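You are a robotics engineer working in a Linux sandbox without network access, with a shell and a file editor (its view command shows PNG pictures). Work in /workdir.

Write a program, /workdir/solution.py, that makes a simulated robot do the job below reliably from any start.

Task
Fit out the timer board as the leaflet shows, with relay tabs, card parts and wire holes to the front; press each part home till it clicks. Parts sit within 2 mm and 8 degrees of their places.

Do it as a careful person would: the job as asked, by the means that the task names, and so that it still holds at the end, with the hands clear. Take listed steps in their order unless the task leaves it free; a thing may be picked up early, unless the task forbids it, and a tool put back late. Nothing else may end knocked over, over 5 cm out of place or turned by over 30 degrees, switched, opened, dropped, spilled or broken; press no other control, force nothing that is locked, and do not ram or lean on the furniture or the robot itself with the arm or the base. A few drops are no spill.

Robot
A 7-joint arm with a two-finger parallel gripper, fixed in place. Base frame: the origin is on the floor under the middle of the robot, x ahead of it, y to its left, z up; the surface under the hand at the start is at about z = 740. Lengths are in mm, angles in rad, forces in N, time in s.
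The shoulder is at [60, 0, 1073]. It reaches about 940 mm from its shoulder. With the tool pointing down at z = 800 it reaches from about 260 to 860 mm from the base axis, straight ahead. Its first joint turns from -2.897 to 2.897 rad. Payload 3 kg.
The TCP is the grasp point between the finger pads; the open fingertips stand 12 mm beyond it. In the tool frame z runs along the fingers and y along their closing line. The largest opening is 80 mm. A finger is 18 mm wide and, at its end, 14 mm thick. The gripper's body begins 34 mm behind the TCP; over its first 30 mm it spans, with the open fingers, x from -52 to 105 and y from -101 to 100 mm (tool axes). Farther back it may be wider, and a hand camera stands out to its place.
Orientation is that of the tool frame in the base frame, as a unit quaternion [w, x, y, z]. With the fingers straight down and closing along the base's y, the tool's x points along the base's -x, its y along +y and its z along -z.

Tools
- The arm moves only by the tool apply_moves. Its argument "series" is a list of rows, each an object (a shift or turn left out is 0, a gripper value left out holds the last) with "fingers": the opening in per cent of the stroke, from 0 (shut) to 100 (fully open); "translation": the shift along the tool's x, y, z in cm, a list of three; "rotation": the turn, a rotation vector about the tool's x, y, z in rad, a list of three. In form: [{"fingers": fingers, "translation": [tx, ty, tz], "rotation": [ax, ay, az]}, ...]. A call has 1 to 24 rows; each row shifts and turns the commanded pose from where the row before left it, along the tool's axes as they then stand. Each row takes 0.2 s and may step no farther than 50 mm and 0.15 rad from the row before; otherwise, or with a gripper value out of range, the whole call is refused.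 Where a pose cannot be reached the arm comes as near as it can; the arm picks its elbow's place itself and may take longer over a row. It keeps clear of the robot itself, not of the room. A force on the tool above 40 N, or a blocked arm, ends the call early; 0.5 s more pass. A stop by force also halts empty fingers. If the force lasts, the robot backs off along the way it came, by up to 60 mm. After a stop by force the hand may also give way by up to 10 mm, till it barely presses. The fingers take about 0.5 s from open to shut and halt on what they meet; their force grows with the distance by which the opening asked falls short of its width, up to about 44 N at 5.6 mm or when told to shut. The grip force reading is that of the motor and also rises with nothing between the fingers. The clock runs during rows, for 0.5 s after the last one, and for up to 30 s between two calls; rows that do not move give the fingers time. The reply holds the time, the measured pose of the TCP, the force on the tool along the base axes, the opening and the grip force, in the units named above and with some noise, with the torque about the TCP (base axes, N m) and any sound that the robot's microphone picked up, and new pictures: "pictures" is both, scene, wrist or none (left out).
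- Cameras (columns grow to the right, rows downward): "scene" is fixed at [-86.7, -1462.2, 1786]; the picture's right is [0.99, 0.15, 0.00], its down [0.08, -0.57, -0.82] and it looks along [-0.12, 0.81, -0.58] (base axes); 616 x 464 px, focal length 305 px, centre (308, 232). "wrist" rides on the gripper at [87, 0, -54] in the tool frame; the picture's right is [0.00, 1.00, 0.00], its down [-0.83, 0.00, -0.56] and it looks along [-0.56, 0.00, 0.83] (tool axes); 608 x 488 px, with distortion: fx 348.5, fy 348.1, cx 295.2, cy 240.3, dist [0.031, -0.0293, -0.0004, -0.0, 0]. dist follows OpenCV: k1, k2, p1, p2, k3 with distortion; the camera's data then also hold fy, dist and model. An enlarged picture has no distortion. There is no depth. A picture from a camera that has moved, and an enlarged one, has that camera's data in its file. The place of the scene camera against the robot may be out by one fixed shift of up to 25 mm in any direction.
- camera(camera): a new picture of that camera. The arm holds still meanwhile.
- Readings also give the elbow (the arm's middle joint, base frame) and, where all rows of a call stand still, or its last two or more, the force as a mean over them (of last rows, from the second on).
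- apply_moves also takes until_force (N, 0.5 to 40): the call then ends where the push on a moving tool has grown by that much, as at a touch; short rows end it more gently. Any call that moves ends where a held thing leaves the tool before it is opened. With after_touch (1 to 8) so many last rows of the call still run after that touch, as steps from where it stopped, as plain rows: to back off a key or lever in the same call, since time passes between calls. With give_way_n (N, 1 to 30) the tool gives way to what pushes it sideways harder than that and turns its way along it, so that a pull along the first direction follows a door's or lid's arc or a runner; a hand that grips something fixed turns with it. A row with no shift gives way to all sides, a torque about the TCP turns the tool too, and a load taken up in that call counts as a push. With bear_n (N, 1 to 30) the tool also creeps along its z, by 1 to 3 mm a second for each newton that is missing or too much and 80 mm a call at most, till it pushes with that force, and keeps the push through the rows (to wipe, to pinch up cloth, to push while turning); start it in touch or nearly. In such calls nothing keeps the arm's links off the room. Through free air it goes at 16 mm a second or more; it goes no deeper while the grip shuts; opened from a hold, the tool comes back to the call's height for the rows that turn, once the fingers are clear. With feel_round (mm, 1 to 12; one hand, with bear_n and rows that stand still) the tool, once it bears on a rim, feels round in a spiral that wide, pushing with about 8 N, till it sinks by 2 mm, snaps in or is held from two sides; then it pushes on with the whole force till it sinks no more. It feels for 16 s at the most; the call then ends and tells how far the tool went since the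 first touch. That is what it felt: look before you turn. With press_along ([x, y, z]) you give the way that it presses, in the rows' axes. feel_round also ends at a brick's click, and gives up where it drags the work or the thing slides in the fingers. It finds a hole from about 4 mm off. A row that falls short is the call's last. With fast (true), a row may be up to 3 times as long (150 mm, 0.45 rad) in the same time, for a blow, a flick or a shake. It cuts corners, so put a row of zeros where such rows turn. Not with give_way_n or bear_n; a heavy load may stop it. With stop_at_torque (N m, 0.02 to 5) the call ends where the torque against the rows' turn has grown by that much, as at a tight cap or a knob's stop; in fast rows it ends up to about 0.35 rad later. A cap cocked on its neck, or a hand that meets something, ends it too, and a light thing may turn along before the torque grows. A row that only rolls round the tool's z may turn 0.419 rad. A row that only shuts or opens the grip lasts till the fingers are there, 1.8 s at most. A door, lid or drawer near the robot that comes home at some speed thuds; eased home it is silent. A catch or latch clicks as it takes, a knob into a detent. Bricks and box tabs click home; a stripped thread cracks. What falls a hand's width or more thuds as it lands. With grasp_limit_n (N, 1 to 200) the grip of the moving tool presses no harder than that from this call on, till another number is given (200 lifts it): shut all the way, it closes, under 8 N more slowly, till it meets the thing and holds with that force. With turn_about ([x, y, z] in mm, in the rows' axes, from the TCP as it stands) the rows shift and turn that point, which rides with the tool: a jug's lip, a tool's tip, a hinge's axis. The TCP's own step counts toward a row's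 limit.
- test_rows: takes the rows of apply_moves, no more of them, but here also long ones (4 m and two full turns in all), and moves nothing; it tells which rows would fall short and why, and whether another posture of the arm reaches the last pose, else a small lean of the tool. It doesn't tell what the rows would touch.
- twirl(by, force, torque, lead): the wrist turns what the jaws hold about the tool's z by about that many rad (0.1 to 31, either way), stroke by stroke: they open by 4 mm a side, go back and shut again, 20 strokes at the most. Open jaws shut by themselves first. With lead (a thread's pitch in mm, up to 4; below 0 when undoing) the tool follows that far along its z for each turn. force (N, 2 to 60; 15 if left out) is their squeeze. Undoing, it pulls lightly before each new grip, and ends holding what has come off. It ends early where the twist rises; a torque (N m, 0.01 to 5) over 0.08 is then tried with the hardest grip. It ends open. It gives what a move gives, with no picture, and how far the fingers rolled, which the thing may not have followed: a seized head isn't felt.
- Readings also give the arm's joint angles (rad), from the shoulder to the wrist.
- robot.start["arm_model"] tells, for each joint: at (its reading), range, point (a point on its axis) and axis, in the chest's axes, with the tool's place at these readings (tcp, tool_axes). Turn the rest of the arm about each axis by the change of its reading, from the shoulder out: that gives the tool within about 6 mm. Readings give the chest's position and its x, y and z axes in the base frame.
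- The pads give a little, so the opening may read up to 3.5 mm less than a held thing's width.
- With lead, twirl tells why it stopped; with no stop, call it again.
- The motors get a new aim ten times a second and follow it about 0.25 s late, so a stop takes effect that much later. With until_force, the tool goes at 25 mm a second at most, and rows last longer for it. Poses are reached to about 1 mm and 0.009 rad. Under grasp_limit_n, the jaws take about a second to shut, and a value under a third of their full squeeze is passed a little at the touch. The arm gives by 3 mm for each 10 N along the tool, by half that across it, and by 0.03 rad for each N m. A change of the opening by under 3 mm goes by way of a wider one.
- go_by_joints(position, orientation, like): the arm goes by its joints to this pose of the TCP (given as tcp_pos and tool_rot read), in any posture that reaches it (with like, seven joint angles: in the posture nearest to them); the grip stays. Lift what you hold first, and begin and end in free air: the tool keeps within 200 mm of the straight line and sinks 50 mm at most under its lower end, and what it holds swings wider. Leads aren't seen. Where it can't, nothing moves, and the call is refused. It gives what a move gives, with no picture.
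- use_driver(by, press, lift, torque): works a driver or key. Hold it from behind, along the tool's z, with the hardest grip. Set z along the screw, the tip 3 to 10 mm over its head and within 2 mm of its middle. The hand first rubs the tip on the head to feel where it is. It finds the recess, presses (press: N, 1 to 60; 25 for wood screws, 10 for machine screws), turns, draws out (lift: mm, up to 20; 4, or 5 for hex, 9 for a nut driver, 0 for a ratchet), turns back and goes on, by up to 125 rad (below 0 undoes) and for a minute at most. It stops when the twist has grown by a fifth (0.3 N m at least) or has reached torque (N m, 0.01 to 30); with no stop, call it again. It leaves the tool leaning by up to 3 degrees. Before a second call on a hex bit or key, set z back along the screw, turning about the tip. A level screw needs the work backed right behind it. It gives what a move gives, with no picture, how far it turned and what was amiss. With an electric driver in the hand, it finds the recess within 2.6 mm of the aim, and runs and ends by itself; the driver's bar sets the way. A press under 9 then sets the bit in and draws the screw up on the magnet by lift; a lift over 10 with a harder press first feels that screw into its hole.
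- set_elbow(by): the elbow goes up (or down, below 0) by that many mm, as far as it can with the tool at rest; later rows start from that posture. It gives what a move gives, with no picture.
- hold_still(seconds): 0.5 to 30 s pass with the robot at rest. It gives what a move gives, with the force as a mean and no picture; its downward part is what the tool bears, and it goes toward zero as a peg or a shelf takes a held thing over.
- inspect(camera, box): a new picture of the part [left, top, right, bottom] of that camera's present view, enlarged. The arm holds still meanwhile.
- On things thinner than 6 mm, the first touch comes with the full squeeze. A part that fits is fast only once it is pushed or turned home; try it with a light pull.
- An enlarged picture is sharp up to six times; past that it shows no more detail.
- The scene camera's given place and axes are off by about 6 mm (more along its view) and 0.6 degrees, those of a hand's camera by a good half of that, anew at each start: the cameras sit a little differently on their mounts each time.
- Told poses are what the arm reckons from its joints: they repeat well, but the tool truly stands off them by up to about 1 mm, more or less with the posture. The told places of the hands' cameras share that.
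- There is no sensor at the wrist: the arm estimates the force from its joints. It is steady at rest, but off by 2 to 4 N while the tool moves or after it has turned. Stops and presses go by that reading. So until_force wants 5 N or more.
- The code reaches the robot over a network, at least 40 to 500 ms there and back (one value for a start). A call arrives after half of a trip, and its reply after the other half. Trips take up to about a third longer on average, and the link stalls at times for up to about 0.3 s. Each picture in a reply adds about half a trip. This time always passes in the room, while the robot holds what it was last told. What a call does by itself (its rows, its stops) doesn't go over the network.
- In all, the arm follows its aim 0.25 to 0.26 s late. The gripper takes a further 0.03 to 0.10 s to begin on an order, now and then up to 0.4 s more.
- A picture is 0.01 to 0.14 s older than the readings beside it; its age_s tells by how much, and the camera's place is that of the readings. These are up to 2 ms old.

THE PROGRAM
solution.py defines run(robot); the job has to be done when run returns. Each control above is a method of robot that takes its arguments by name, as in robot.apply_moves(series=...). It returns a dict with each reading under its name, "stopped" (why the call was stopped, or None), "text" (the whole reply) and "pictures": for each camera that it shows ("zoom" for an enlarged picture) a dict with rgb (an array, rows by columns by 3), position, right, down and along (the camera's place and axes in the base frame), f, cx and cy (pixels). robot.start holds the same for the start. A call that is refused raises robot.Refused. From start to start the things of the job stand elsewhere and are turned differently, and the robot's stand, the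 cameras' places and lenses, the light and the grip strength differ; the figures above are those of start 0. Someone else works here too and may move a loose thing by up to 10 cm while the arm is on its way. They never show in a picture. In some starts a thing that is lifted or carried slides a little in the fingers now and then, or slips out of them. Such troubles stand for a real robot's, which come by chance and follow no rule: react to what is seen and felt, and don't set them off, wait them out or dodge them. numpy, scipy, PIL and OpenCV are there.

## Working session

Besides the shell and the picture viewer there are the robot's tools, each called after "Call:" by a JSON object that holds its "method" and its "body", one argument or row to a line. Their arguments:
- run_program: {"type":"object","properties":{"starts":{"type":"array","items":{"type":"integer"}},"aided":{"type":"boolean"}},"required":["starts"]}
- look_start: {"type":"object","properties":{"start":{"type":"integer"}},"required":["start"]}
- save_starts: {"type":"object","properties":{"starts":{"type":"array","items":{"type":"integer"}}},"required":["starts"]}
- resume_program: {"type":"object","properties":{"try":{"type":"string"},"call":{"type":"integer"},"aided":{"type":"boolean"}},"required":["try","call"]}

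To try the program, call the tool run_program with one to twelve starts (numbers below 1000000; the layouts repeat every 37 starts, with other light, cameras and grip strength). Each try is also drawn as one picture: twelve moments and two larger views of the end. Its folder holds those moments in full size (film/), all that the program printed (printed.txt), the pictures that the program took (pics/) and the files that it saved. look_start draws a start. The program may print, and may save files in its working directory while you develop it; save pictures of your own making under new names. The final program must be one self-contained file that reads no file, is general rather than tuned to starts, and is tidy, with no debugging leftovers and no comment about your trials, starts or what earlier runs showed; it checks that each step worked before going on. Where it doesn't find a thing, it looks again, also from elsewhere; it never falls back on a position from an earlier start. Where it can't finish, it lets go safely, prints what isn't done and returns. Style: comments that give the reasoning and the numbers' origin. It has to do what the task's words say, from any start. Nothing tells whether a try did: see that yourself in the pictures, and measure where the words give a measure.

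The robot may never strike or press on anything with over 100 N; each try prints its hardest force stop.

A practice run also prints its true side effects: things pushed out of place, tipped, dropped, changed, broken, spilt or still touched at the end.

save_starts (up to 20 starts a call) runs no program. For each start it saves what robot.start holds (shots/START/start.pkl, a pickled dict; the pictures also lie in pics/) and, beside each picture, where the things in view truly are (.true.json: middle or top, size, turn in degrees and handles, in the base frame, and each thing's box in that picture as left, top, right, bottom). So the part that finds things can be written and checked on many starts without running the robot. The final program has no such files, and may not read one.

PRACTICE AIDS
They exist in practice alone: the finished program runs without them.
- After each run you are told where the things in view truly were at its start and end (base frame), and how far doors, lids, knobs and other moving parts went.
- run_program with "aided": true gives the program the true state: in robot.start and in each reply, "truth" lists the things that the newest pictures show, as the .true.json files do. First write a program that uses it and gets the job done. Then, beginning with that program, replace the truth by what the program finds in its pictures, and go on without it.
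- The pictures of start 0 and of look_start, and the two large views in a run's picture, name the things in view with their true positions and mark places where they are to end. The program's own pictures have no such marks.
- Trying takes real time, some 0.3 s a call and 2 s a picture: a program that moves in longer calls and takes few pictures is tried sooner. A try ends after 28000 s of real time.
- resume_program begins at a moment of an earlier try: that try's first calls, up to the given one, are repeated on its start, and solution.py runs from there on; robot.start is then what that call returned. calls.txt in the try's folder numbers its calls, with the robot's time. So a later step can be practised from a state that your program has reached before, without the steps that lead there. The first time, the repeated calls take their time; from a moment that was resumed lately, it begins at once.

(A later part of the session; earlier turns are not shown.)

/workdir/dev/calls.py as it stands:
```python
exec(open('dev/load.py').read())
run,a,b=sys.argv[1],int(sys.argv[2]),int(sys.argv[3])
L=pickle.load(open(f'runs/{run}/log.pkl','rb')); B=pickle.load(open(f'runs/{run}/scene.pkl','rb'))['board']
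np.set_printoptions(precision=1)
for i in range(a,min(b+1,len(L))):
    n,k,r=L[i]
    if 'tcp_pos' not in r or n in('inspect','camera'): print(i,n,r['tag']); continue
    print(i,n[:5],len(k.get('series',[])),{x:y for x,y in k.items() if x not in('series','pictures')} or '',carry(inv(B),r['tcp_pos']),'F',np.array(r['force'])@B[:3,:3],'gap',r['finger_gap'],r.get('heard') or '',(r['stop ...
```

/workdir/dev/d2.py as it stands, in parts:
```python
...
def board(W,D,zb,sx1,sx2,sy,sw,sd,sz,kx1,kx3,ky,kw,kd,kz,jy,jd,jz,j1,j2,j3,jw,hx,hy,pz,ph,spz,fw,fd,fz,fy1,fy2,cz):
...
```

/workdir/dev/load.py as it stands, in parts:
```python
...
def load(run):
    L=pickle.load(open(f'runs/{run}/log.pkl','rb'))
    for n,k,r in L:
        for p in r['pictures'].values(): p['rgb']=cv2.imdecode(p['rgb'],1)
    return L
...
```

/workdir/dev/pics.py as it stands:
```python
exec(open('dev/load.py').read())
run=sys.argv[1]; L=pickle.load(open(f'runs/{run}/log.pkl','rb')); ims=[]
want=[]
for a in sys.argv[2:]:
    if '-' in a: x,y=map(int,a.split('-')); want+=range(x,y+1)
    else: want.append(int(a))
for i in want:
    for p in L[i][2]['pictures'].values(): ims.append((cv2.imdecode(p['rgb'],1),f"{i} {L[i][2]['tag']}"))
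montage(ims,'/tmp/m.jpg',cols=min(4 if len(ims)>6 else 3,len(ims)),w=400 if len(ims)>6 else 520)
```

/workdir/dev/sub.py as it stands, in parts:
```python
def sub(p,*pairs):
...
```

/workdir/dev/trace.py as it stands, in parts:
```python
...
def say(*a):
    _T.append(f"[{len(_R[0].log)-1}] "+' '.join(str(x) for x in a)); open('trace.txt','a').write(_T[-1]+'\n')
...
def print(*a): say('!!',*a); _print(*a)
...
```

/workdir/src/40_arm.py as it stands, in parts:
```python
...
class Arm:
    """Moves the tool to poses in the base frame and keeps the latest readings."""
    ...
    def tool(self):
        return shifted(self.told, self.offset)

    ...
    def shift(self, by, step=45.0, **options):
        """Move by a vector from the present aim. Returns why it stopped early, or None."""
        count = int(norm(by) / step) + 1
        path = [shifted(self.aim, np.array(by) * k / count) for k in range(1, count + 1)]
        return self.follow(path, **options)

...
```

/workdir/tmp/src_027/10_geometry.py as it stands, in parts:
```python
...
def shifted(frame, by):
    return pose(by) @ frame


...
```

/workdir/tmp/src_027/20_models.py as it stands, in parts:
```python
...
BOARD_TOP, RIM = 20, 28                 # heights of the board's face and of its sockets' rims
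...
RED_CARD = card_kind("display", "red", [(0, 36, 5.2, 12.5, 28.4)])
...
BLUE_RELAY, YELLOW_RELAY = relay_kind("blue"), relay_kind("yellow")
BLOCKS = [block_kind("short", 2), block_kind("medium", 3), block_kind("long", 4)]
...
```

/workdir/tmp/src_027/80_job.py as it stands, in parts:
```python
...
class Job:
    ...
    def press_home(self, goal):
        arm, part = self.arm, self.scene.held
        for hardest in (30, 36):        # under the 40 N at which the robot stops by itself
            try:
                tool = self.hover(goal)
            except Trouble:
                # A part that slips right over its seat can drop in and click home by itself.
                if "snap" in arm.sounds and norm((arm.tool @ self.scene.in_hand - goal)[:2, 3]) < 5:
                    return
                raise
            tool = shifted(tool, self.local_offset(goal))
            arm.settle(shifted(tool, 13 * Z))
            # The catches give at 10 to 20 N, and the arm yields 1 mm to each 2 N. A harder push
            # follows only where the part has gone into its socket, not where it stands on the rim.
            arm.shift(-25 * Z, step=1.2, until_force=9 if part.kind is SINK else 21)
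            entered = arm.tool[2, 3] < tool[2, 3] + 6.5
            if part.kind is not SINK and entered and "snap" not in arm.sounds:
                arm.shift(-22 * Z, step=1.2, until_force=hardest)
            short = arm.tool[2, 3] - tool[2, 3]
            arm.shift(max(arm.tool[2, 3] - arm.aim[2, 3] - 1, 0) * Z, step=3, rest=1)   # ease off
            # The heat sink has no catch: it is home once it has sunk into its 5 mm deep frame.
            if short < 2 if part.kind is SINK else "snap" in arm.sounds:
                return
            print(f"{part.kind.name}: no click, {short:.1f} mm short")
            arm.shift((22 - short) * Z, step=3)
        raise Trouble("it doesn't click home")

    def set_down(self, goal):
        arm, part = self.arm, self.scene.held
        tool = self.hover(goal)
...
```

Call:
{"method": "run_program", "body": {
  "starts": [61,74,75,76,77,78,79,80,81,82,83,84]
}}

```text
start 61: the program ran to its end; ended at 616 s after 346 calls; force stops 0; side effects: none; picture: runs/029_start61/film.png
truly, at the start (base frame, mm): finned heat sink middle [537.0, 243.0, 753.0], turned 27.0 degrees; red display card middle [364.0, 626.0, 770.0], turned -45.0 degrees; purple logic card middle [400.0, 662.0, 770.0], turned -45.0 degrees; cartridge fuse middle [735.0, 336.0, 756.0], turned -45.0 degrees; cartridge fuse middle [708.0, 309.0, 756.0], turned -45.0 degrees; blue relay middle [336.0, 423.0, 761.0], turned 8.0 degrees; yellow relay middle [437.0, 378.0, 761.0], turned -127.0 degrees; blue relay middle [380.0, 399.0, 761.0], turned -40.0 degrees; short terminal block middle [486.0, 283.0, 751.0], turned 178.0 degrees; medium terminal block middle [521.0, 307.0, 751.0], turned 89.0 degrees; long terminal block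 middle [681.0, 428.0, 757.0], turned 40.0 degrees; red trackball ball middle [736.0, 177.0, 764.0], turned 52.0 degrees; small white dish middle [736.0, 177.0, 750.0], turned 52.0 degrees
truly, at the end (base frame, mm): finned heat sink middle [615.0, 445.0, 781.0], turned -45.0 degrees; orange push pin middle [593.0, 466.0, 773.0], turned 136.0 degrees; orange push pin middle [636.0, 424.0, 773.0], turned 103.0 degrees; red display card middle [518.0, 555.0, 785.0], turned -45.0 degrees; purple logic card middle [567.0, 507.0, 785.0], turned -45.0 degrees; cartridge fuse middle [549.0, 380.0, 769.0], turned 135.0 degrees; cartridge fuse middle [575.0, 405.0, 769.0], turned 135.0 degrees; blue relay middle [527.0, 473.0, 781.0], turned -45.0 degrees; yellow relay middle [500.0, 500.0, 781.0], turned -45.0 degrees; blue relay middle [473.0, 527.0, 781.0], turned -45.0 degrees; short terminal block middle [433.0, 490.0, 772.0], turned -44.0 degrees; medium terminal block middle [459.0, 465.0, 772.0], turned -45.0 degrees; long terminal block middle [491.0, 432.0, 772.0], turned -45.0 degrees; leaflet middle [775.0, 567.0, 873.0], turned -46.0 degrees; red trackball ball middle [736.0, 177.0, 764.0], turned 52.0 degrees; small white dish middle [736.0, 177.0, 750.0], turned 52.0 degrees
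All parts are fitted.

start 74: the program ran to its end; ended at 645 s after 349 calls; force stops 0; side effects: none; picture: runs/029_start74/film.png
truly, at the start (base frame, mm): finned heat sink middle [462.0, -124.0, 753.0], turned 29.0 degrees; orange push pin middle [561.0, 268.0, 751.0], turned -4.0 degrees; orange push pin middle [689.0, 45.0, 751.0], turned 135.0 degrees; red display card middle [600.0, 185.0, 770.0], turned -90.0 degrees; purple logic card middle [651.0, 185.0, 770.0], turned -90.0 degrees; cartridge fuse middle [657.0, -282.0, 756.0], turned -90.0 degrees; cartridge fuse middle [619.0, -282.0, 756.0], turned -90.0 degrees; blue relay middle [485.0, 142.0, 761.0], turned -124.0 degrees; yellow relay middle [440.0, -54.0, 761.0], turned -18.0 degrees; blue relay middle [487.0, 50.0, 761.0], turned -124.0 degrees; short terminal block middle [443.0, -219.0, 751.0], turned 95.0 degrees; medium terminal block middle [451.0, -266.0, 751.0], turned -112.0 degrees; long terminal block middle [659.0, -383.0, 751.0], turned 55.0 degrees; leaflet middle [830.0, -124.0, 873.0], turned -87.0 degrees
truly, at the end (base frame, mm): finned heat sink middle [649.0, -120.0, 781.0], turned 90.0 degrees; orange push pin middle [649.0, -150.0, 773.0], turned 0.0 degrees; orange push pin middle [649.0, -90.0, 773.0], turned -149.0 degrees; red display card middle [658.0, 26.0, 785.0], turned -90.0 degrees; purple logic card middle [660.0, -42.0, 785.0], turned -90.0 degrees; cartridge fuse middle [557.0, -119.0, 769.0], turned -90.0 degrees; cartridge fuse middle [593.0, -120.0, 769.0], turned 90.0 degrees; blue relay middle [607.0, -38.0, 781.0], turned -90.0 degrees; yellow relay middle [607.0, 0.0, 781.0], turned -90.0 degrees; blue relay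 middle [607.0, 38.0, 781.0], turned -90.0 degrees; short terminal block middle [553.0, 40.0, 772.0], turned -90.0 degrees; medium terminal block middle [553.0, 4.0, 772.0], turned -90.0 degrees; long terminal block middle [553.0, -42.0, 772.0], turned -90.0 degrees; leaflet middle [830.0, -124.0, 873.0], turned -87.0 degrees; red trackball ball middle [530.0, -406.0, 764.0], turned 0.0 degrees
All parts are fitted.

start 75: the program ran to its end; ended at 665 s after 402 calls; force stops 0; side effects: none; picture: runs/029_start75/film.png
truly, at the start (base frame, mm): finned heat sink middle [530.0, 273.0, 753.0], turned -130.0 degrees; orange push pin middle [570.0, 451.0, 760.0], turned 73.0 degrees; orange push pin middle [393.0, 414.0, 751.0], turned 47.0 degrees; red display card middle [364.0, 626.0, 770.0], turned -45.0 degrees; purple logic card middle [400.0, 662.0, 770.0], turned -45.0 degrees; cartridge fuse middle [735.0, 336.0, 756.0], turned -45.0 degrees; cartridge fuse middle [708.0, 309.0, 756.0], turned -45.0 degrees; blue relay middle [298.0, 491.0, 761.0], turned 68.0 degrees; yellow relay middle [378.0, 464.0, 761.0], turned -119.0 degrees; blue relay middle [503.0, 361.0, 761.0], turned -84.0 degrees; short terminal block middle [407.0, 352.0, 751.0], turned 35.0 degrees; medium terminal block middle [596.0, 309.0, 751.0], turned 95.0 degrees; long terminal block middle [691.0, 420.0, 751.0], turned -136.0 degrees; red trackball ball middle [699.0, 155.0, 764.0], turned 30.0 degrees; small white dish middle [699.0, 155.0, 750.0], turned 30.0 degrees
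truly, at the end (base frame, mm): finned heat sink middle [614.0, 445.0, 781.0], turned 135.0 degrees; orange push pin middle [593.0, 466.0, 773.0], turned -17.0 degrees; orange push pin middle [636.0, 424.0, 773.0], turned 75.0 degrees; red display card middle [518.0, 555.0, 785.0], turned -45.0 degrees; purple logic card middle [567.0, 507.0, 785.0], turned -45.0 degrees; cartridge fuse middle [550.0, 380.0, 769.0], turned -45.0 degrees; cartridge fuse middle [575.0, 405.0, 769.0], turned 135.0 degrees; blue relay middle [527.0, 473.0, 781.0], turned -45.0 degrees; yellow relay middle [500.0, 500.0, 781.0], turned -45.0 degrees; blue relay middle [473.0, 527.0, 781.0], turned -45.0 degrees; short terminal block middle [433.0, 490.0, 772.0], turned -45.0 degrees; medium terminal block middle [459.0, 465.0, 772.0], turned -45.0 degrees; long terminal block middle [491.0, 432.0, 772.0], turned -45.0 degrees; leaflet middle [695.0, 641.0, 873.0], turned -45.0 degrees; small white dish middle [699.0, 155.0, 750.0], turned 30.0 degrees
All parts are fitted.

start 76: the program ran to its end; ended at 833 s after 430 calls; force stops 0; side effects: none; picture: runs/029_start76/film.png
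truly, at the start (base frame, mm): finned heat sink middle [490.0, 312.0, 753.0], turned -125.0 degrees; red display card middle [364.0, 626.0, 770.0], turned -45.0 degrees; purple logic card middle [400.0, 662.0, 770.0], turned -45.0 degrees; cartridge fuse middle [735.0, 336.0, 756.0], turned -45.0 degrees; cartridge fuse middle [708.0, 309.0, 756.0], turned -45.0 degrees; blue relay middle [326.0, 456.0, 761.0], turned -40.0 degrees; yellow relay middle [461.0, 367.0, 761.0], turned 3.0 degrees; blue relay middle [388.0, 387.0, 761.0], turned -37.0 degrees; short terminal block middle [622.0, 291.0, 756.0], turned -93.0 degrees; medium terminal block middle [596.0, 211.0, 751.0], turned -113.0 degrees; long terminal block middle [540.0, 279.0, 751.0], turned 117.0 degrees; red trackball ball middle [733.0, 167.0, 764.0], turned 59.0 degrees
truly, at the end (base frame, mm): finned heat sink middle [614.0, 445.0, 781.0], turned 135.0 degrees; orange push pin middle [593.0, 466.0, 773.0], turned -30.0 degrees; orange push pin middle [636.0, 424.0, 773.0], turned 45.0 degrees; red display card middle [518.0, 555.0, 785.0], turned -45.0 degrees; purple logic card middle [567.0, 507.0, 785.0], turned -45.0 degrees; cartridge fuse middle [549.0, 380.0, 769.0], turned -45.0 degrees; cartridge fuse middle [575.0, 406.0, 769.0], turned 135.0 degrees; blue relay middle [473.0, 527.0, 781.0], turned -45.0 degrees; yellow relay middle [500.0, 500.0, 781.0], turned -45.0 degrees; blue relay middle [527.0, 473.0, 781.0], turned -45.0 degrees; short terminal block middle [433.0, 490.0, 772.0], turned -45.0 degrees; medium terminal block middle [459.0, 465.0, 772.0], turned -45.0 degrees; long terminal block middle [491.0, 432.0, 772.0], turned -45.0 degrees; leaflet middle [703.0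, 633.0, 873.0], turned -45.0 degrees; red trackball ball middle [733.0, 167.0, 764.0], turned 59.0 degrees
push pin: the arm stopped on its way (stopped in row 21: the held thing left the tool; the commanded pose is now the measured one)
All parts are fitted.

start 77: the program ran to its end; ended at 676 s after 370 calls; force stops 0; side effects: none; picture: runs/029_start77/film.png
truly, at the start (base frame, mm): finned heat sink middle [472.0, 264.0, 753.0], turned -158.0 degrees; red display card middle [329.0, 591.0, 770.0], turned -45.0 degrees; purple logic card middle [365.0, 627.0, 770.0], turned -45.0 degrees; cartridge fuse middle [699.0, 301.0, 756.0], turned -45.0 degrees; cartridge fuse middle [672.0, 274.0, 756.0], turned -45.0 degrees; blue relay middle [315.0, 397.0, 761.0], turned -74.0 degrees; yellow relay middle [442.0, 359.0, 761.0], turned 35.0 degrees; blue relay middle [358.0, 497.0, 761.0], turned -61.0 degrees; short terminal block middle [627.0, 113.0, 751.0], turned -7.0 degrees; medium terminal block middle [668.0, 387.0, 751.0], turned 148.0 degrees; long terminal block middle [530.0, 160.0, 751.0], turned -77.0 degrees; leaflet middle [671.0, 591.0, 873.0], turned -45.0 degrees; red trackball ball middle [710.0, 125.0, 764.0], turned 46.0 degrees
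truly, at the end (base frame, mm): finned heat sink middle [579.0, 409.0, 781.0], turned -45.0 degrees; orange push pin middle [558.0, 431.0, 773.0], turned 27.0 degrees; orange push pin middle [600.0, 388.0, 773.0], turned -26.0 degrees; red display card middle [483.0, 520.0, 785.0], turned -45.0 degrees; purple logic card middle [532.0, 472.0, 785.0], turned -45.0 degrees; cartridge fuse middle [514.0, 344.0, 769.0], turned -45.0 degrees; cartridge fuse middle [540.0, 370.0, 769.0], turned -45.0 degrees; blue relay middle [491.0, 438.0, 781.0], turned -46.0 degrees; yellow relay middle [465.0, 465.0, 781.0], turned -44.0 degrees; blue relay middle [438.0, 492.0, 781.0], turned -46.0 degrees; short terminal block middle [398.0, 455.0, 772.0], turned -46.0 degrees; medium terminal block middle [424.0, 429.0, 772.0], turned -45.0 degrees; long terminal block middle [456.0, 397.0, 772.0], turned -45.0 degrees; leaflet middle [671.0, 591.0, 873.0], turned -45.0 degrees
All parts are fitted.

start 78: the program ran to its end; ended at 622 s after 368 calls; force stops 0; side effects: none; picture: runs/029_start78/film.png
truly, at the start (base frame, mm): finned heat sink middle [835.0, 141.0, 753.0], turned 11.0 degrees; orange push pin middle [597.0, 276.0, 760.0], turned -129.0 degrees; red display card middle [364.0, 484.0, 770.0], turned -45.0 degrees; purple logic card middle [400.0, 521.0, 770.0], turned -45.0 degrees; cartridge fuse middle [735.0, 194.0, 756.0], turned -45.0 degrees; cartridge fuse middle [708.0, 168.0, 756.0], turned -45.0 degrees; blue relay middle [303.0, 375.0, 761.0], turned -9.0 degrees; yellow relay middle [508.0, 192.0, 761.0], turned 22.0 degrees; blue relay middle [432.0, 241.0, 761.0], turned -38.0 degrees; short terminal block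 middle [617.0, 391.0, 751.0], turned 117.0 degrees; medium terminal block middle [683.0, 259.0, 751.0], turned 114.0 degrees; long terminal block middle [641.0, -15.0, 751.0], turned 19.0 degrees; red trackball ball middle [726.0, 8.0, 764.0], turned 50.0 degrees; small white dish middle [726.0, 8.0, 750.0], turned 50.0 degrees
truly, at the end (base frame, mm): finned heat sink middle [615.0, 304.0, 781.0], turned 135.0 degrees; orange push pin middle [636.0, 282.0, 773.0], turned -163.0 degrees; orange push pin middle [593.0, 325.0, 773.0], turned 145.0 degrees; red display card middle [518.0, 413.0, 785.0], turned -45.0 degrees; purple logic card middle [567.0, 366.0, 785.0], turned -45.0 degrees; cartridge fuse middle [549.0, 239.0, 769.0], turned 135.0 degrees; cartridge fuse middle [575.0, 264.0, 769.0], turned 135.0 degrees; blue relay middle [527.0, 332.0, 781.0], turned -45.0 degrees; yellow relay middle [500.0, 359.0, 781.0], turned -45.0 degrees; blue relay middle [473.0, 385.0, 781.0], turned -45.0 degrees; short terminal block middle [433.0, 349.0, 772.0], turned -45.0 degrees; medium terminal block middle [459.0, 323.0, 772.0], turned -45.0 degrees; long terminal block middle [491.0, 291.0, 772.0], turned -45.0 degrees; leaflet middle [681.0, 504.0, 873.0], turned -46.0 degrees
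All parts are fitted.

start 79: the program ran to its end; ended at 781 s after 445 calls; force stops 0; side effects: none; picture: runs/029_start79/film.png
truly, at the start (base frame, mm): finned heat sink middle [546.0, 282.0, 753.0], turned -14.0 degrees; orange push pin middle [495.0, 529.0, 757.0], turned -112.0 degrees; orange push pin middle [512.0, 443.0, 760.0], turned -169.0 degrees; red display card middle [400.0, 591.0, 770.0], turned -45.0 degrees; purple logic card middle [436.0, 627.0, 770.0], turned -45.0 degrees; cartridge fuse middle [770.0, 301.0, 756.0], turned -45.0 degrees; cartridge fuse middle [743.0, 274.0, 756.0], turned -45.0 degrees; blue relay middle [398.0, 412.0, 761.0], turned 36.0 degrees; yellow relay middle [500.0, 365.0, 761.0], turned 171.0 degrees; blue relay middle [455.0, 389.0, 761.0], turned -21.0 degrees; short terminal block middle [661.0, 138.0, 751.0], turned -83.0 degrees; medium terminal block middle [653.0, 211.0, 756.0], turned 150.0 degrees; long terminal block middle [853.0, 335.0, 751.0], turned -102.0 degrees; red trackball ball middle [763.0, 119.0, 764.0], turned 54.0 degrees
truly, at the end (base frame, mm): finned heat sink middle [650.0, 410.0, 781.0], turned 135.0 degrees; orange push pin middle [671.0, 388.0, 773.0], turned -92.0 degrees; orange push pin middle [629.0, 431.0, 773.0], turned 100.0 degrees; red display card middle [554.0, 520.0, 785.0], turned -45.0 degrees; purple logic card middle [602.0, 472.0, 785.0], turned -45.0 degrees; cartridge fuse middle [585.0, 344.0, 769.0], turned -45.0 degrees; cartridge fuse middle [610.0, 370.0, 769.0], turned -45.0 degrees; blue relay middle [562.0, 438.0, 781.0], turned -45.0 degrees; yellow relay middle [535.0, 464.0, 781.0], turned -45.0 degrees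; blue relay middle [509.0, 492.0, 781.0], turned -46.0 degrees; short terminal block middle [469.0, 455.0, 772.0], turned -45.0 degrees; medium terminal block middle [494.0, 429.0, 772.0], turned -44.0 degrees; long terminal block middle [527.0, 397.0, 772.0], turned -45.0 degrees; leaflet middle [691.0, 612.0, 873.0], turned -39.0 degrees; red trackball ball middle [763.0, 119.0, 764.0], turned 54.0 degrees
blue relay: it isn't where it was
All parts are fitted.

start 80: the program ran to its end; ended at 961 s after 427 calls; force stops 0; side effects: none; picture: runs/029_start80/film.png
truly, at the start (base frame, mm): finned heat sink middle [583.0, 279.0, 753.0], turned -54.0 degrees; red display card middle [470.0, 591.0, 770.0], turned -45.0 degrees; purple logic card middle [507.0, 627.0, 770.0], turned -45.0 degrees; cartridge fuse middle [841.0, 301.0, 756.0], turned -45.0 degrees; cartridge fuse middle [814.0, 274.0, 756.0], turned -45.0 degrees; blue relay middle [464.0, 467.0, 761.0], turned -38.0 degrees; yellow relay middle [546.0, 391.0, 761.0], turned 71.0 degrees; blue relay middle [436.0, 426.0, 761.0], turned -111.0 degrees; short terminal block middle [494.0, 331.0, 751.0], turned -110.0 degrees; medium terminal block middle [632.0, 200.0, 751.0], turned -72.0 degrees
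truly, at the end (base frame, mm): finned heat sink middle [721.0, 410.0, 781.0], turned -45.0 degrees; orange push pin middle [742.0, 388.0, 773.0], turned 27.0 degrees; orange push pin middle [699.0, 431.0, 773.0], turned 64.0 degrees; red display card middle [624.0, 520.0, 785.0], turned -45.0 degrees; purple logic card middle [673.0, 472.0, 785.0], turned -45.0 degrees; cartridge fuse middle [656.0, 344.0, 769.0], turned 135.0 degrees; cartridge fuse middle [681.0, 370.0, 769.0], turned -45.0 degrees; blue relay middle [579.0, 491.0, 781.0], turned -45.0 degrees; yellow relay middle [606.0, 465.0, 781.0], turned -45.0 degrees; blue relay middle [633.0, 438.0, 781.0], turned -45.0 degrees; short terminal block middle [540.0, 455.0, 772.0], turned -45.0 degrees; medium terminal block middle [565.0, 429.0, 772.0], turned -45.0 degrees; long terminal block middle [598.0, 397.0, 772.0], turned -45.0 degrees; leaflet middle [853.0, 531.0, 873.0], turned -42.0 degrees
medium terminal block: it isn't where it was
All parts are fitted.

start 81: the program ran to its end; ended at 754 s after 430 calls; force stops 0; side effects: none; picture: runs/029_start81/film.png
truly, at the start (base frame, mm): finned heat sink middle [525.0, 26.0, 753.0], turned -146.0 degrees; orange push pin middle [745.0, 158.0, 751.0], turned -86.0 degrees; red display card middle [650.0, 385.0, 770.0], turned -90.0 degrees; purple logic card middle [701.0, 385.0, 770.0], turned -90.0 degrees; cartridge fuse middle [707.0, -82.0, 756.0], turned -90.0 degrees; cartridge fuse middle [669.0, -82.0, 756.0], turned -90.0 degrees; blue relay middle [509.0, 311.0, 761.0], turned 96.0 degrees; yellow relay middle [558.0, 116.0, 761.0], turned 114.0 degrees; blue relay middle [508.0, 186.0, 761.0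], turned -84.0 degrees; short terminal block middle [498.0, 118.0, 751.0], turned 113.0 degrees; medium terminal block middle [637.0, -17.0, 751.0], turned -101.0 degrees; long terminal block middle [823.0, -134.0, 751.0], turned -156.0 degrees; red trackball ball middle [616.0, -199.0, 764.0], turned -15.0 degrees; small white dish middle [616.0, -199.0, 750.0], turned -15.0 degrees; teal t-shirt middle [579.0, -432.0, 784.0], its own corners (two of the hem, then the upper outer ends) [[485.0, -440.0, 743.0], [589.0, -414.0, 742.0], [498.0, -558.0, 752.0], [510.0, -373.0, 741.0]], the middle of its top edge [688.0, -464.0, 744.0], 12% lying open
truly, at the end (base frame, mm): finned heat sink middle [699.0, 80.0, 781.0], turned -90.0 degrees; orange push pin middle [699.0, 50.0, 773.0], turned 132.0 degrees; orange push pin middle [699.0, 110.0, 773.0], turned -177.0 degrees; red display card middle [709.0, 226.0, 785.0], turned -90.0 degrees; purple logic card middle [710.0, 158.0, 785.0], turned -90.0 degrees; cartridge fuse middle [607.0, 80.0, 769.0], turned -90.0 degrees; cartridge fuse middle [643.0, 80.0, 769.0], turned 90.0 degrees; blue relay middle [657.0, 162.0, 781.0], turned -90.0 degrees; yellow relay middle [657.0, 200.0, 781.0], turned -90.0 degrees; blue relay middle [657.0, 238.0, 781.0], turned -90.0 degrees; short terminal block middle [603.0, 240.0, 772.0], turned -90.0 degrees; medium terminal block middle [603.0, 204.0, 772.0], turned -91.0 degrees; long terminal block middle [603.0, 158.0, 772.0], turned -90.0 degrees; leaflet middle [892.0, 148.0, 873.0], turned -89.0 degrees
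long terminal block: no click, -3.6 mm short
long terminal block: no click, -16.7 mm short
long terminal block: it doesn't click home
long terminal block: it can't be made out in the fingers
All parts are fitted.

start 82: the program ran to its end; ended at 690 s after 412 calls; force stops 0; side effects: none; picture: runs/029_start82/film.png
truly, at the start (base frame, mm): finned heat sink middle [527.0, -301.0, 753.0], turned 22.0 degrees; orange push pin middle [624.0, -96.0, 760.0], turned -114.0 degrees; orange push pin middle [536.0, -141.0, 751.0], turned -113.0 degrees; red display card middle [650.0, 85.0, 770.0], turned -90.0 degrees; purple logic card middle [701.0, 85.0, 770.0], turned -90.0 degrees; cartridge fuse middle [707.0, -382.0, 756.0], turned -90.0 degrees; cartridge fuse middle [669.0, -382.0, 756.0], turned -90.0 degrees; blue relay middle [523.0, 5.0, 761.0], turned 105.0 degrees; yellow relay middle [540.0, -182.0, 761.0], turned -41.0 degrees; blue relay middle [555.0, -45.0, 761.0], turned -5.0 degrees; short terminal block middle [778.0, -355.0, 751.0], turned -23.0 degrees; medium terminal block middle [759.0, -454.0, 751.0], turned 24.0 degrees; long terminal block middle [557.0, -401.0, 756.0], turned -166.0 degrees; leaflet middle [877.0, -94.0, 873.0], turned -92.0 degrees
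truly, at the end (base frame, mm): finned heat sink middle [699.0, -220.0, 781.0], turned -90.0 degrees; orange push pin middle [699.0, -190.0, 773.0], turned 157.0 degrees; orange push pin middle [699.0, -250.0, 773.0], turned 46.0 degrees; red display card middle [709.0, -74.0, 785.0], turned -90.0 degrees; purple logic card middle [710.0, -142.0, 785.0], turned -90.0 degrees; cartridge fuse middle [607.0, -220.0, 769.0], turned 90.0 degrees; cartridge fuse middle [643.0, -220.0, 769.0], turned -90.0 degrees; blue relay middle [657.0, -138.0, 781.0], turned -90.0 degrees; yellow relay middle [657.0, -100.0, 781.0], turned -90.0 degrees; blue relay middle [657.0, -62.0, 781.0], turned -90.0 degrees; short terminal block middle [603.0, -60.0, 772.0], turned -90.0 degrees; medium terminal block middle [603.0, -96.0, 772.0], turned -90.0 degrees; long terminal block middle [603.0, -142.0, 772.0], turned -90.0 degrees; leaflet middle [877.0, -94.0, 873.0], turned -92.0 degrees; red trackball ball middle [553.0, -503.0, 764.0], turned -11.0 degrees
All parts are fitted.

start 83: the program ran to its end; ended at 696 s after 392 calls; force stops 0; side effects: none; picture: runs/029_start83/film.png
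truly, at the start (base frame, mm): finned heat sink middle [679.0, 37.0, 753.0], turned 161.0 degrees; red display card middle [400.0, 520.0, 770.0], turned -45.0 degrees; purple logic card middle [436.0, 556.0, 770.0], turned -45.0 degrees; cartridge fuse middle [770.0, 230.0, 756.0], turned -45.0 degrees; cartridge fuse middle [743.0, 203.0, 756.0], turned -45.0 degrees; blue relay middle [313.0, 401.0, 761.0], turned 113.0 degrees; yellow relay middle [563.0, 205.0, 761.0], turned 70.0 degrees; blue relay middle [456.0, 325.0, 761.0], turned -143.0 degrees; short terminal block middle [856.0, 149.0, 751.0], turned -25.0 degrees; medium terminal block middle [602.0, 120.0, 751.0], turned -36.0 degrees; long terminal block middle [851.0, 277.0, 751.0], turned 118.0 degrees
truly, at the end (base frame, mm): finned heat sink middle [650.0, 339.0, 781.0], turned -45.0 degrees; orange push pin middle [671.0, 318.0, 773.0], turned 0.0 degrees; orange push pin middle [629.0, 360.0, 773.0], turned -60.0 degrees; red display card middle [553.0, 449.0, 785.0], turned -45.0 degrees; purple logic card middle [602.0, 401.0, 785.0], turned -45.0 degrees; cartridge fuse middle [585.0, 273.0, 769.0], turned 135.0 degrees; cartridge fuse middle [611.0, 299.0, 769.0], turned 135.0 degrees; blue relay middle [562.0, 367.0, 781.0], turned -46.0 degrees; yellow relay middle [535.0, 394.0, 781.0], turned -45.0 degrees; blue relay middle [508.0, 421.0, 781.0], turned -45.0 degrees; short terminal block middle [469.0, 384.0, 772.0], turned -45.0 degrees; medium terminal block middle [494.0, 359.0, 772.0], turned -45.0 degrees; long terminal block middle [527.0, 326.0, 772.0], turned -45.0 degrees; leaflet middle [665.0, 547.0, 873.0], turned -47.0 degrees; red trackball ball middle [779.0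, 72.0, 764.0], turned 45.0 degrees
All parts are fitted.

start 84: the program ran to its end; ended at 701 s after 389 calls; force stops 0; side effects: none; picture: runs/029_start84/film.png
truly, at the start (base frame, mm): finned heat sink middle [470.0, 235.0, 753.0], turned -62.0 degrees; orange push pin middle [204.0, 497.0, 751.0], turned 165.0 degrees; orange push pin middle [380.0, 490.0, 751.0], turned -82.0 degrees; red display card middle [329.0, 520.0, 770.0], turned -45.0 degrees; purple logic card middle [365.0, 556.0, 770.0], turned -45.0 degrees; blue relay middle [284.0, 372.0, 761.0], turned 138.0 degrees; yellow relay middle [412.0, 310.0, 761.0], turned 117.0 degrees; blue relay middle [354.0, 369.0, 761.0], turned 75.0 degrees; short terminal block middle [531.0, 474.0, 751.0], turned -155.0 degrees; medium terminal block middle [579.0, 210.0, 751.0], turned 90.0 degrees; long terminal block middle [497.0, 161.0, 751.0], turned -105.0 degrees
truly, at the end (base frame, mm): finned heat sink middle [579.0, 339.0, 781.0], turned -45.0 degrees; orange push pin middle [600.0, 318.0, 773.0], turned 152.0 degrees; orange push pin middle [558.0, 360.0, 773.0], turned 80.0 degrees; red display card middle [483.0, 449.0, 785.0], turned -45.0 degrees; purple logic card middle [532.0, 401.0, 785.0], turned -45.0 degrees; cartridge fuse middle [514.0, 274.0, 769.0], turned 135.0 degrees; cartridge fuse middle [539.0, 299.0, 769.0], turned 135.0 degrees; blue relay middle [491.0, 367.0, 781.0], turned -45.0 degrees; yellow relay middle [465.0, 394.0, 781.0], turned -44.0 degrees; blue relay middle [438.0, 421.0, 781.0], turned -45.0 degrees; short terminal block middle [398.0, 384.0, 772.0], turned -45.0 degrees; medium terminal block middle [424.0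, 359.0, 772.0], turned -45.0 degrees; long terminal block middle [456.0, 326.0, 772.0], turned -45.0 degrees; leaflet middle [679.0, 515.0, 873.0], turned -43.0 degrees; red trackball ball middle [710.0, 77.0, 764.0], turned 69.0 degrees; small white dish middle [710.0, 77.0, 750.0], turned 69.0 degrees
All parts are fitted.
```

```bash
cd /workdir && cp -r src tmp/src_029; grep -A30 "MOVE long" runs/029_start81/trace.txt | cut -c1-180 | head -24; grep "examine lime" runs/029_start81/trace.txt | head -5 | cut -c1-150
```

```text
[365] MOVE long terminal block own 0.3 final w 30.48 [ 0.   3.2 23.3] pick h -156 lean 4 put h -90 lean 5 cpu 2
[377]   picked share 0.89 [ 0.   1.1 -0.7] gap 30.0 q [-0.2  1.2 -0.   0.9  0.1  1.1 -2.2]
[380]   in hand [0.61, 0.62, 0.42, 0.62] [-0.  -0.7 -0.3] [ 0.  -1.4 -0. ]
[388] !! long terminal block: no click, -3.6 mm short
[391]   in hand [0.24, 0.16, 0.0, 0.17] [ 1.   0.4 13.4] [ 0.  -0.7 -0. ]
[397] !! long terminal block: no click, -16.7 mm short
[398] !! long terminal block: it doesn't click home
[401] !! long terminal block: it can't be made out in the fingers
[411] examine lime [0.82] long terminal block [327.6  40.3   0.7] yaw -91 tilt 1
[411] MOVE long terminal block own 0.1 final w 13 [ 0.   0.  23.5] pick h 89 lean 1 put h -180 lean 0 cpu 0
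[421]   picked share 0.80 [-0.2 -0.2 -0.2] gap 12.2 q [-0.3  0.8  0.   1.7 -0.   0.7 -0.3]
[423]   in hand [0.5, 0.47, 0.35, 0.5] [-0.1 -0.7  0.1] [-0. -0. -0.]
[427]   HOME board 0.84 [-0.1  1.4  0. ] pushes 1 dz 0.3 snap
[429] !! All parts are fitted.
[430] cpu 88 MB 291
[50] examine lime [0.64] medium terminal block [156.  -19.2  10.7] yaw 107 tilt 90
[55] examine lime [0.82] long terminal block [284.5 165.4   0.8] yaw -66 tilt 1
[59] examine lime [0.81] short terminal block [  32.  -158.6    0.7] yaw -157 tilt 1
[345] examine lime [0.74] medium terminal block [-345.5 -143.3    0.8] yaw 90 tilt 0
[411] examine lime [0.82] long terminal block [327.6  40.3   0.7] yaw -91 tilt 1
```

```bash
cd /workdir && ./py dev/calls.py 029_start81 380 408 | cut -c1-160; ./py dev/pics.py 029_start81 368 380 381 391 392 400 401 409 411
```

```text
380 inspect hand long terminal block
381 camera press
382 apply 1  [ -7.8 -50.4  57.6] F [-1.5  0.8  0.5] gap 30.0  
383 apply 1  [ -7.7 -50.4  57.5] F [-1.8  0.4  0.3] gap 30.0  
384 apply 1  [ -7.3 -49.6  57.3] F [-1.3  0.2  0.3] gap 30.0  
385 apply 1  [ -7.6 -49.4  57.2] F [-1.7  0.4  0.1] gap 30.0  
386 apply 21 {'until_force': 21} [ -7.6 -49.   50.7] F [ 1.1 -1.4  1.6] gap 30.0  stopped in row 15: the force on the tool changed by as much as was ask
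387 apply 19 {'until_force': 30} [ -7.4 -46.   40.7] F [ 1.2 -3.  29. ] gap 30.0  
388 apply 5  [ -7.4 -47.1  40.8] F [-0.2  4.5  5.1] gap 30.0  
389 apply 9  [ -7.3 -49.8  63.4] F [0.6 0.3 1.2] gap 30.0  
390 apply 6  [ -6.3 -51.3  63.7] F [ 0.5  1.7 -0.8] gap 30.0  
391 inspect hand long terminal block
392 camera press
393 apply 1  [ -7.9 -50.8  70.4] F [0.2 0.3 1.6] gap 30.0  
394 apply 1  [ -7.9 -50.7  70.4] F [-0.3 -0.   0.4] gap 30.0  
395 apply 21 {'until_force': 21} [ -8.4 -50.   45.5] F [ 0.7  0.6 -0.3] gap 30.0  
396 apply 19 {'until_force': 36} [ -8.4 -49.5  40.7] F [ 1.2 -1.9  3. ] gap 30.0  stopped in row 17: the force on the tool changed by as much as was ask
397 apply 2  [ -8.4 -49.5  40.7] F [ 0.4 -1.7  2.6] gap 30.0  
398 apply 13  [ -8.1 -49.6  78.8] F [-0.8  0.3 -0.8] gap 30.0  
399 apply 24  [186.4   2.5  90. ] F [ 4.2 -3.3 -2.5] gap 30.0  
400 apply 20  [328.5  39.8  56.5] F [10.6 -5.2 -5.7] gap 30.0  
401 inspect hand long terminal block
402 set_e 0 {'by': 200} [328.5  40.3  56.4] F [10.4 -6.3 -6.2] gap 30.0  
403 apply 24  [330.7  40.6  90.5] F [ 3.3 -1.8 -1.7] gap 30.0  
404 apply 8  [331.2  40.2  73.9] F [ 1.8 -0.9 -1.3] gap 30.0  
405 apply 22 {'until_force': 6} [331.4  40.8  13.4] F [-0.2 -0.1  1.5] gap 30.0  stopped in row 22: the force on the tool changed by as much as was ask
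406 apply 1  [331.4  40.8  13.3] F [-0.1  0.2  0.5] gap 37.0  
407 apply 4  [331.2  40.3  43.1] F [-0.4  1.2  0.5] gap 37.0  
408 apply 6  [349.5  40.2 111.2] F [-0.5  0.1  0.6] gap 37.0  
```

View /tmp/m.jpg

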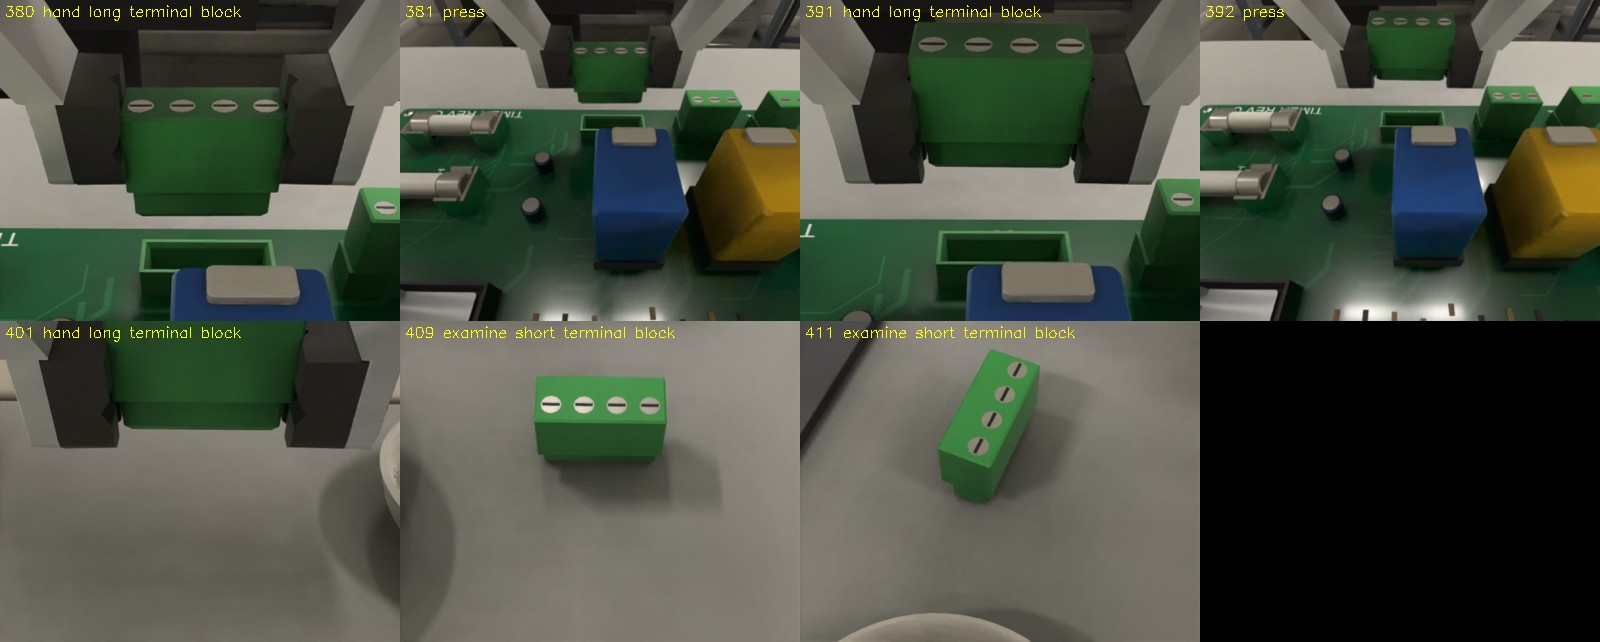

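```bash
cd /workdir && cat > /tmp/f.py <<'EOF'
exec(open('dev/load.py').read())
import glob,re
tot=0
for run in sorted(sum([glob.glob(f'runs/{r}_*') for r in ('017','018','019','020','023','024','025','026','028','029')],[])):
    try: L=pickle.load(open(run+'/log.pkl','rb'))
    except Exception: continue
    for i,(n,k,r) in enumerate(L):
        if k.get('until_force')==21: tot+=1
        if k.get('until_force') in (30,36) and L[i-1][1].get('until_force')==21:
            a=L[i-1][2]; z0=L[i-2][2].get('tcp_pos',L[i-4][2].get('tcp_pos',[0,0,0]))[2]
            print(run[5:],i,'gap',a['finger_gap'],'grip',a['grip_force'],f"short1 {a['tcp_pos'][2]-z0+13:.1f} short2 {r['tcp_pos'][2]-z0+13:.1f}",k['until_force'],r.get('heard') or '-')
print(tot)
EOF
T=900 ./py /tmp/f.py | grep -v 028_start61 | cut -c1-110
```

```text
017_start15 401 gap 12.2 grip 41.7 short1 0.1 short2 0.0 30 -
017_start15 410 gap 12.2 grip 42.3 short1 0.5 short2 -0.4 30 snap
018_start26 338 gap 12.2 grip 24.9 short1 0.2 short2 0.0 30 -
019_start4 302 gap 14.4 grip 38.9 short1 -0.2 short2 0.0 30 snap
019_start4 326 gap 12.2 grip 38.9 short1 0.4 short2 0.4 30 -
020_start0 510 gap 12.1 grip 44.0 short1 4.5 short2 4.5 30 -
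020_start0 521 gap 12.1 grip 44.0 short1 4.7 short2 4.6 36 -
020_start0 582 gap 12.1 grip 43.4 short1 4.5 short2 4.5 30 -
020_start0 591 gap 12.1 grip 44.2 short1 5.2 short2 5.1 36 -
023_start31 483 gap 12.3 grip 24.1 short1 0.2 short2 0.1 30 -
023_start9 423 gap 27.3 grip 26.6 short1 3.5 short2 -0.9 30 snap
024_start41 339 gap 14.6 grip 33.3 short1 0.4 short2 0.3 30 snap
026_start8 432 gap 9.4 grip 31.1 short1 -4.2 short2 -5.0 30 -
026_start8 443 gap 9.4 grip 31.4 short1 -4.7 short2 -4.4 36 -
029_start81 387 gap 30.0 grip 24.1 short1 6.5 short2 -3.5 30 -
029_start81 396 gap 30.0 grip 24.3 short1 -11.9 short2 -16.7 36 -
029_start82 340 gap 12.2 grip 42.4 short1 0.4 short2 1.3 30 -
1242
```

```bash
cd /workdir && cat > /tmp/e.py <<'EOF'
exec(open('/workdir/dev/sub.py').read())
sub('80_job.py',
("tool[2, 3] + 6.5\n","tool[2, 3] + 5\n"),
("""            arm.shift((22 - short) * Z, step=3)
""","""            arm.shift((22 - short) * Z, step=3)
            if short < -2:              # it has stood on the rim, and slid up between the pads
                slid = (RIM - BOARD_TOP - short) * arm.tool[2, :3] * (1, 0, 1)
                self.scene.in_hand = shifted(self.scene.in_hand, slid)
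"""))
EOF
python3 /tmp/e.py && cat > dev/miss.py <<'EOF'
# stress hook: the first push of some parts misses the socket, and is a hard one
_lo=Job.local_offset; _seen=set(); _hard=[False]
def _lo1(s,goal):
    o=_lo(s,goal); key=tuple(goal[:3,3].round()); k=s.scene.held.kind
    if key in _seen or k not in BLOCKS+[YELLOW_RELAY,RED_CARD]: return o
    _seen.add(key); _hard[0]=len(_seen)%2==1 or k is BLOCKS[1]
    say('MISS',k.name,'hard' if _hard[0] else 'soft')
    return o-s.scene.board[:3,1]*3.5
Job.local_offset=_lo1
_sh=Arm.shift
def _sh1(s,by,step=45.0,**k):
    if k.get('until_force')==21 and _hard[0]: k['until_force']=34; _hard[0]=False
    return _sh(s,by,step,**k)
Arm.shift=_sh1
EOF
./build "$(cat dev/miss.py)" && awk 'length>100' src/*.py | wc -l
```

```text
0
```

Call:
{"method": "run_program", "body": {
  "starts": [64,81]
}}

```text
start 64: the program ran to its end; ended at 749 s after 410 calls; force stops 0; side effects: none; picture: runs/030_start64/film.png
truly, at the start (base frame, mm): finned heat sink middle [376.0, 532.0, 753.0], turned -139.0 degrees; orange push pin middle [437.0, 298.0, 751.0], turned 139.0 degrees; orange push pin middle [435.0, 591.0, 751.0], turned 158.0 degrees; red display card middle [329.0, 591.0, 770.0], turned -45.0 degrees; purple logic card middle [365.0, 627.0, 770.0], turned -45.0 degrees; cartridge fuse middle [699.0, 301.0, 756.0], turned -45.0 degrees; cartridge fuse middle [672.0, 274.0, 756.0], turned -45.0 degrees; blue relay middle [318.0, 448.0, 761.0], turned 50.0 degrees; yellow relay middle [396.0, 328.0, 761.0], turned 20.0 degrees; blue relay middle [328.0, 378.0, 761.0], turned -76.0 degrees; short terminal block middle [499.0, 257.0, 751.0], turned -170.0 degrees; medium terminal block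 middle [748.0, 235.0, 746.0], turned -140.0 degrees; long terminal block middle [808.0, 286.0, 751.0], turned 174.0 degrees; leaflet middle [613.0, 625.0, 873.0], turned -40.0 degrees
truly, at the end (base frame, mm): finned heat sink middle [579.0, 410.0, 781.0], turned -45.0 degrees; orange push pin middle [558.0, 431.0, 773.0], turned -91.0 degrees; orange push pin middle [600.0, 388.0, 773.0], turned -93.0 degrees; red display card middle [482.0, 519.0, 785.0], turned -45.0 degrees; purple logic card middle [532.0, 472.0, 785.0], turned -45.0 degrees; cartridge fuse middle [514.0, 345.0, 769.0], turned 135.0 degrees; cartridge fuse middle [539.0, 370.0, 769.0], turned 135.0 degrees; blue relay middle [438.0, 492.0, 781.0], turned -45.0 degrees; yellow relay middle [465.0, 465.0, 781.0], turned -46.0 degrees; blue relay middle [491.0, 438.0, 781.0], turned -45.0 degrees; short terminal block middle [398.0, 455.0, 772.0], turned -45.0 degrees; medium terminal block middle [424.0, 429.0, 772.0], turned -45.0 degrees; long terminal block middle [456.0, 397.0, 773.0], turned -45.0 degrees; leaflet middle [613.0, 625.0, 873.0], turned -40.0 degrees; red trackball ball middle [704.0, 124.0, 764.0], turned 49.0 degrees
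fuse: no click, 8.5 mm short
All parts are fitted.

start 81: the program ran to its end; ended at 660 s after 394 calls; force stops 1, the hardest at 40 N; side effects: none; picture: runs/030_start81/film.png
truly, at the start (base frame, mm): finned heat sink middle [525.0, 26.0, 753.0], turned -146.0 degrees; orange push pin middle [745.0, 158.0, 751.0], turned -86.0 degrees; red display card middle [650.0, 385.0, 770.0], turned -90.0 degrees; purple logic card middle [701.0, 385.0, 770.0], turned -90.0 degrees; cartridge fuse middle [707.0, -82.0, 756.0], turned -90.0 degrees; cartridge fuse middle [669.0, -82.0, 756.0], turned -90.0 degrees; blue relay middle [509.0, 311.0, 761.0], turned 96.0 degrees; yellow relay middle [558.0, 116.0, 761.0], turned 114.0 degrees; blue relay middle [508.0, 186.0, 761.0], turned -84.0 degrees; short terminal block middle [498.0, 118.0, 751.0], turned 113.0 degrees; medium terminal block middle [637.0, -17.0, 751.0], turned -101.0 degrees; long terminal block middle [823.0, -134.0, 751.0], turned -156.0 degrees; red trackball ball middle [616.0, -199.0, 764.0], turned -15.0 degrees; small white dish middle [616.0, -199.0, 750.0], turned -15.0 degrees; teal t-shirt middle [579.0, -432.0, 784.0], its own corners (two of the hem, then the upper outer ends) [[485.0, -440.0, 743.0], [589.0, -414.0, 742.0], [498.0, -558.0, 752.0], [510.0, -373.0, 741.0]], the middle of its top edge [688.0, -464.0, 744.0], 12% lying open
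truly, at the end (base frame, mm): finned heat sink middle [699.0, 80.0, 781.0], turned -90.0 degrees; orange push pin middle [699.0, 50.0, 773.0], turned 121.0 degrees; orange push pin middle [699.0, 110.0, 773.0], turned 180.0 degrees; red display card middle [708.0, 226.0, 785.0], turned -90.0 degrees; purple logic card middle [710.0, 158.0, 785.0], turned -90.0 degrees; cartridge fuse middle [607.0, 80.0, 769.0], turned -90.0 degrees; cartridge fuse middle [643.0, 80.0, 769.0], turned -90.0 degrees; blue relay middle [657.0, 162.0, 781.0], turned -90.0 degrees; yellow relay middle [657.0, 200.0, 781.0], turned -90.0 degrees; blue relay middle [657.0, 238.0, 781.0], turned -90.0 degrees; short terminal block middle [603.0, 240.0, 772.0], turned -90.0 degrees; medium terminal block middle [603.0, 204.0, 772.0], turned -90.0 degrees; long terminal block middle [603.0, 158.0, 772.0], turned -90.0 degrees; leaflet middle [892.0, 148.0, 873.0], turned -89.0 degrees
yellow relay: no click, 7.4 mm short
All parts are fitted.
```

```bash
cd /workdir && grep -E -B4 -A3 "no click" runs/030_start64/trace.txt | cut -c1-160; grep -h -A1 MISS runs/030_start*/trace.txt | grep -v '^--' | cut -c1-100; n=$(grep "no click" runs/030_start64/trace.txt | sed -E 's/^\[([0-9]+)\].*/\1/'); ./py dev/calls.py 030_start64 $((n-9)) $((n+9)) | cut -c1-130
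```

```text
[174]   HOME board 0.79 [-0.1  0.   0.2] pushes 1 dz -0.9 snap
[176] MOVE fuse own 0.0 final w 9.8 [ 0.   0.  11.2] pick h 180 lean 0 put h 0 lean 0 cpu 0
[187]   picked share 0.93 [ 0.2 -0.   0.3] gap 9.5 q [ 0.2  0.8  0.3  1.7 -0.3  0.7 -1.8]
[190]   in hand [0.86, 0.88, 0.87, 0.78] [-0.5  0.3  0.2] [ 0.  -0.8  0. ]
[197] !! fuse: no click, 8.5 mm short
[200]   in hand [0.88, 0.8, 0.87, 0.48] [-0.3  0.   0.2] [ 0.  -0.2 -0. ]
[207]   HOME board 0.68 [-0.8  1.1  0.3] pushes 1 dz 0.2 snap
[209] MOVE fuse own 0.0 final w 9.8 [ 0.   0.  11.2] pick h -0 lean 0 put h -180 lean 0 cpu 0
[151] MISS red display card hard
[157]   HOME board 0.84 [-0.1 -0.2  0.1] pushes 0  snap
[266] MISS yellow relay soft
[271]   HOME board 0.68 [-0.2 -0.1  0.3] pushes 1 dz 0.4 snap
[307] MISS short terminal block hard
[312]   HOME board 0.82 [-0.1 -0.4  0. ] pushes 0  snap
[377] MISS medium terminal block hard
[383]   HOME board 0.64 [ 0.5 -0.1  0. ] pushes 0  snap
[403] MISS long terminal block hard
[407]   HOME board 0.73 [ 0.4 -0.   0.1] pushes 0  snap
[165] MISS red display card hard
[171]   HOME board 0.84 [0.3 0.7 0.2] pushes 0  snap
[269] MISS yellow relay soft
[275] !! yellow relay: no click, 7.4 mm short
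[318] MISS short terminal block hard
[324]   HOME board 0.87 [0.  1.5 0.1] pushes 0  snap
[363] MISS medium terminal block hard
[369]   HOME board 0.85 [ 0.   1.3 -0.4] pushes 0  snap
[384] MISS long terminal block hard
[390]   HOME board 0.58 [0.9 0.4 1.3] pushes 0  snap
188 apply 24  [102.1  -9.7  66.3] F [-2.  -3.1 -1.3] gap 9.5  
189 apply 8  [ 71.2 -14.7  55.7] F [-1.5 -5.  -1.6] gap 9.5  
190 inspect hand fuse
191 camera press
192 apply 1  [ 69.3 -13.8  48.1] F [-1.5 -4.2 -0.4] gap 9.5  
193 apply 1  [ 69.1 -14.8  47.4] F [-1.3 -4.  -0.7] gap 9.5  
194 apply 1  [ 69.1 -14.8  47.3] F [-1.1 -4.5 -1.4] gap 9.5  
195 apply 1  [ 68.3 -14.2  48.2] F [-1.5 -5.  -1.9] gap 9.5  
196 apply 21 {'until_force': 21} [ 68.2 -14.2  43.3] F [-1.1  0.1  2.3] gap 9.5  stopped in row 13: the force on the tool changed 
197 apply 2  [ 68.2 -14.   43.3] F [-0.9  0.9  0.8] gap 9.5  
198 apply 5  [ 69.  -14.6  56.3] F [1.6 0.3 1.6] gap 9.5  
199 apply 6  [ 70.  -14.9  56.3] F [0.4 1.3 0.6] gap 9.5  
200 inspect hand fuse
201 camera press
202 apply 1  [ 68.  -15.   48.1] F [0.9 0.8 0.9] gap 9.5  
203 apply 1  [ 69.2 -14.9  48.1] F [0.4 0.9 0.3] gap 9.5  
204 apply 1  [ 69.  -14.2  47.6] F [0.6 0.1 0.5] gap 9.5  
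205 apply 1  [ 69.  -14.   47.9] F [ 0.6 -0.1  0.2] gap 9.5  
206 apply 21 {'until_force': 21} [ 70.3 -14.4  34.9] F [2.1 1.4 1.2] gap 9.5 snap stopped in row 21: the force on the tool changed
```

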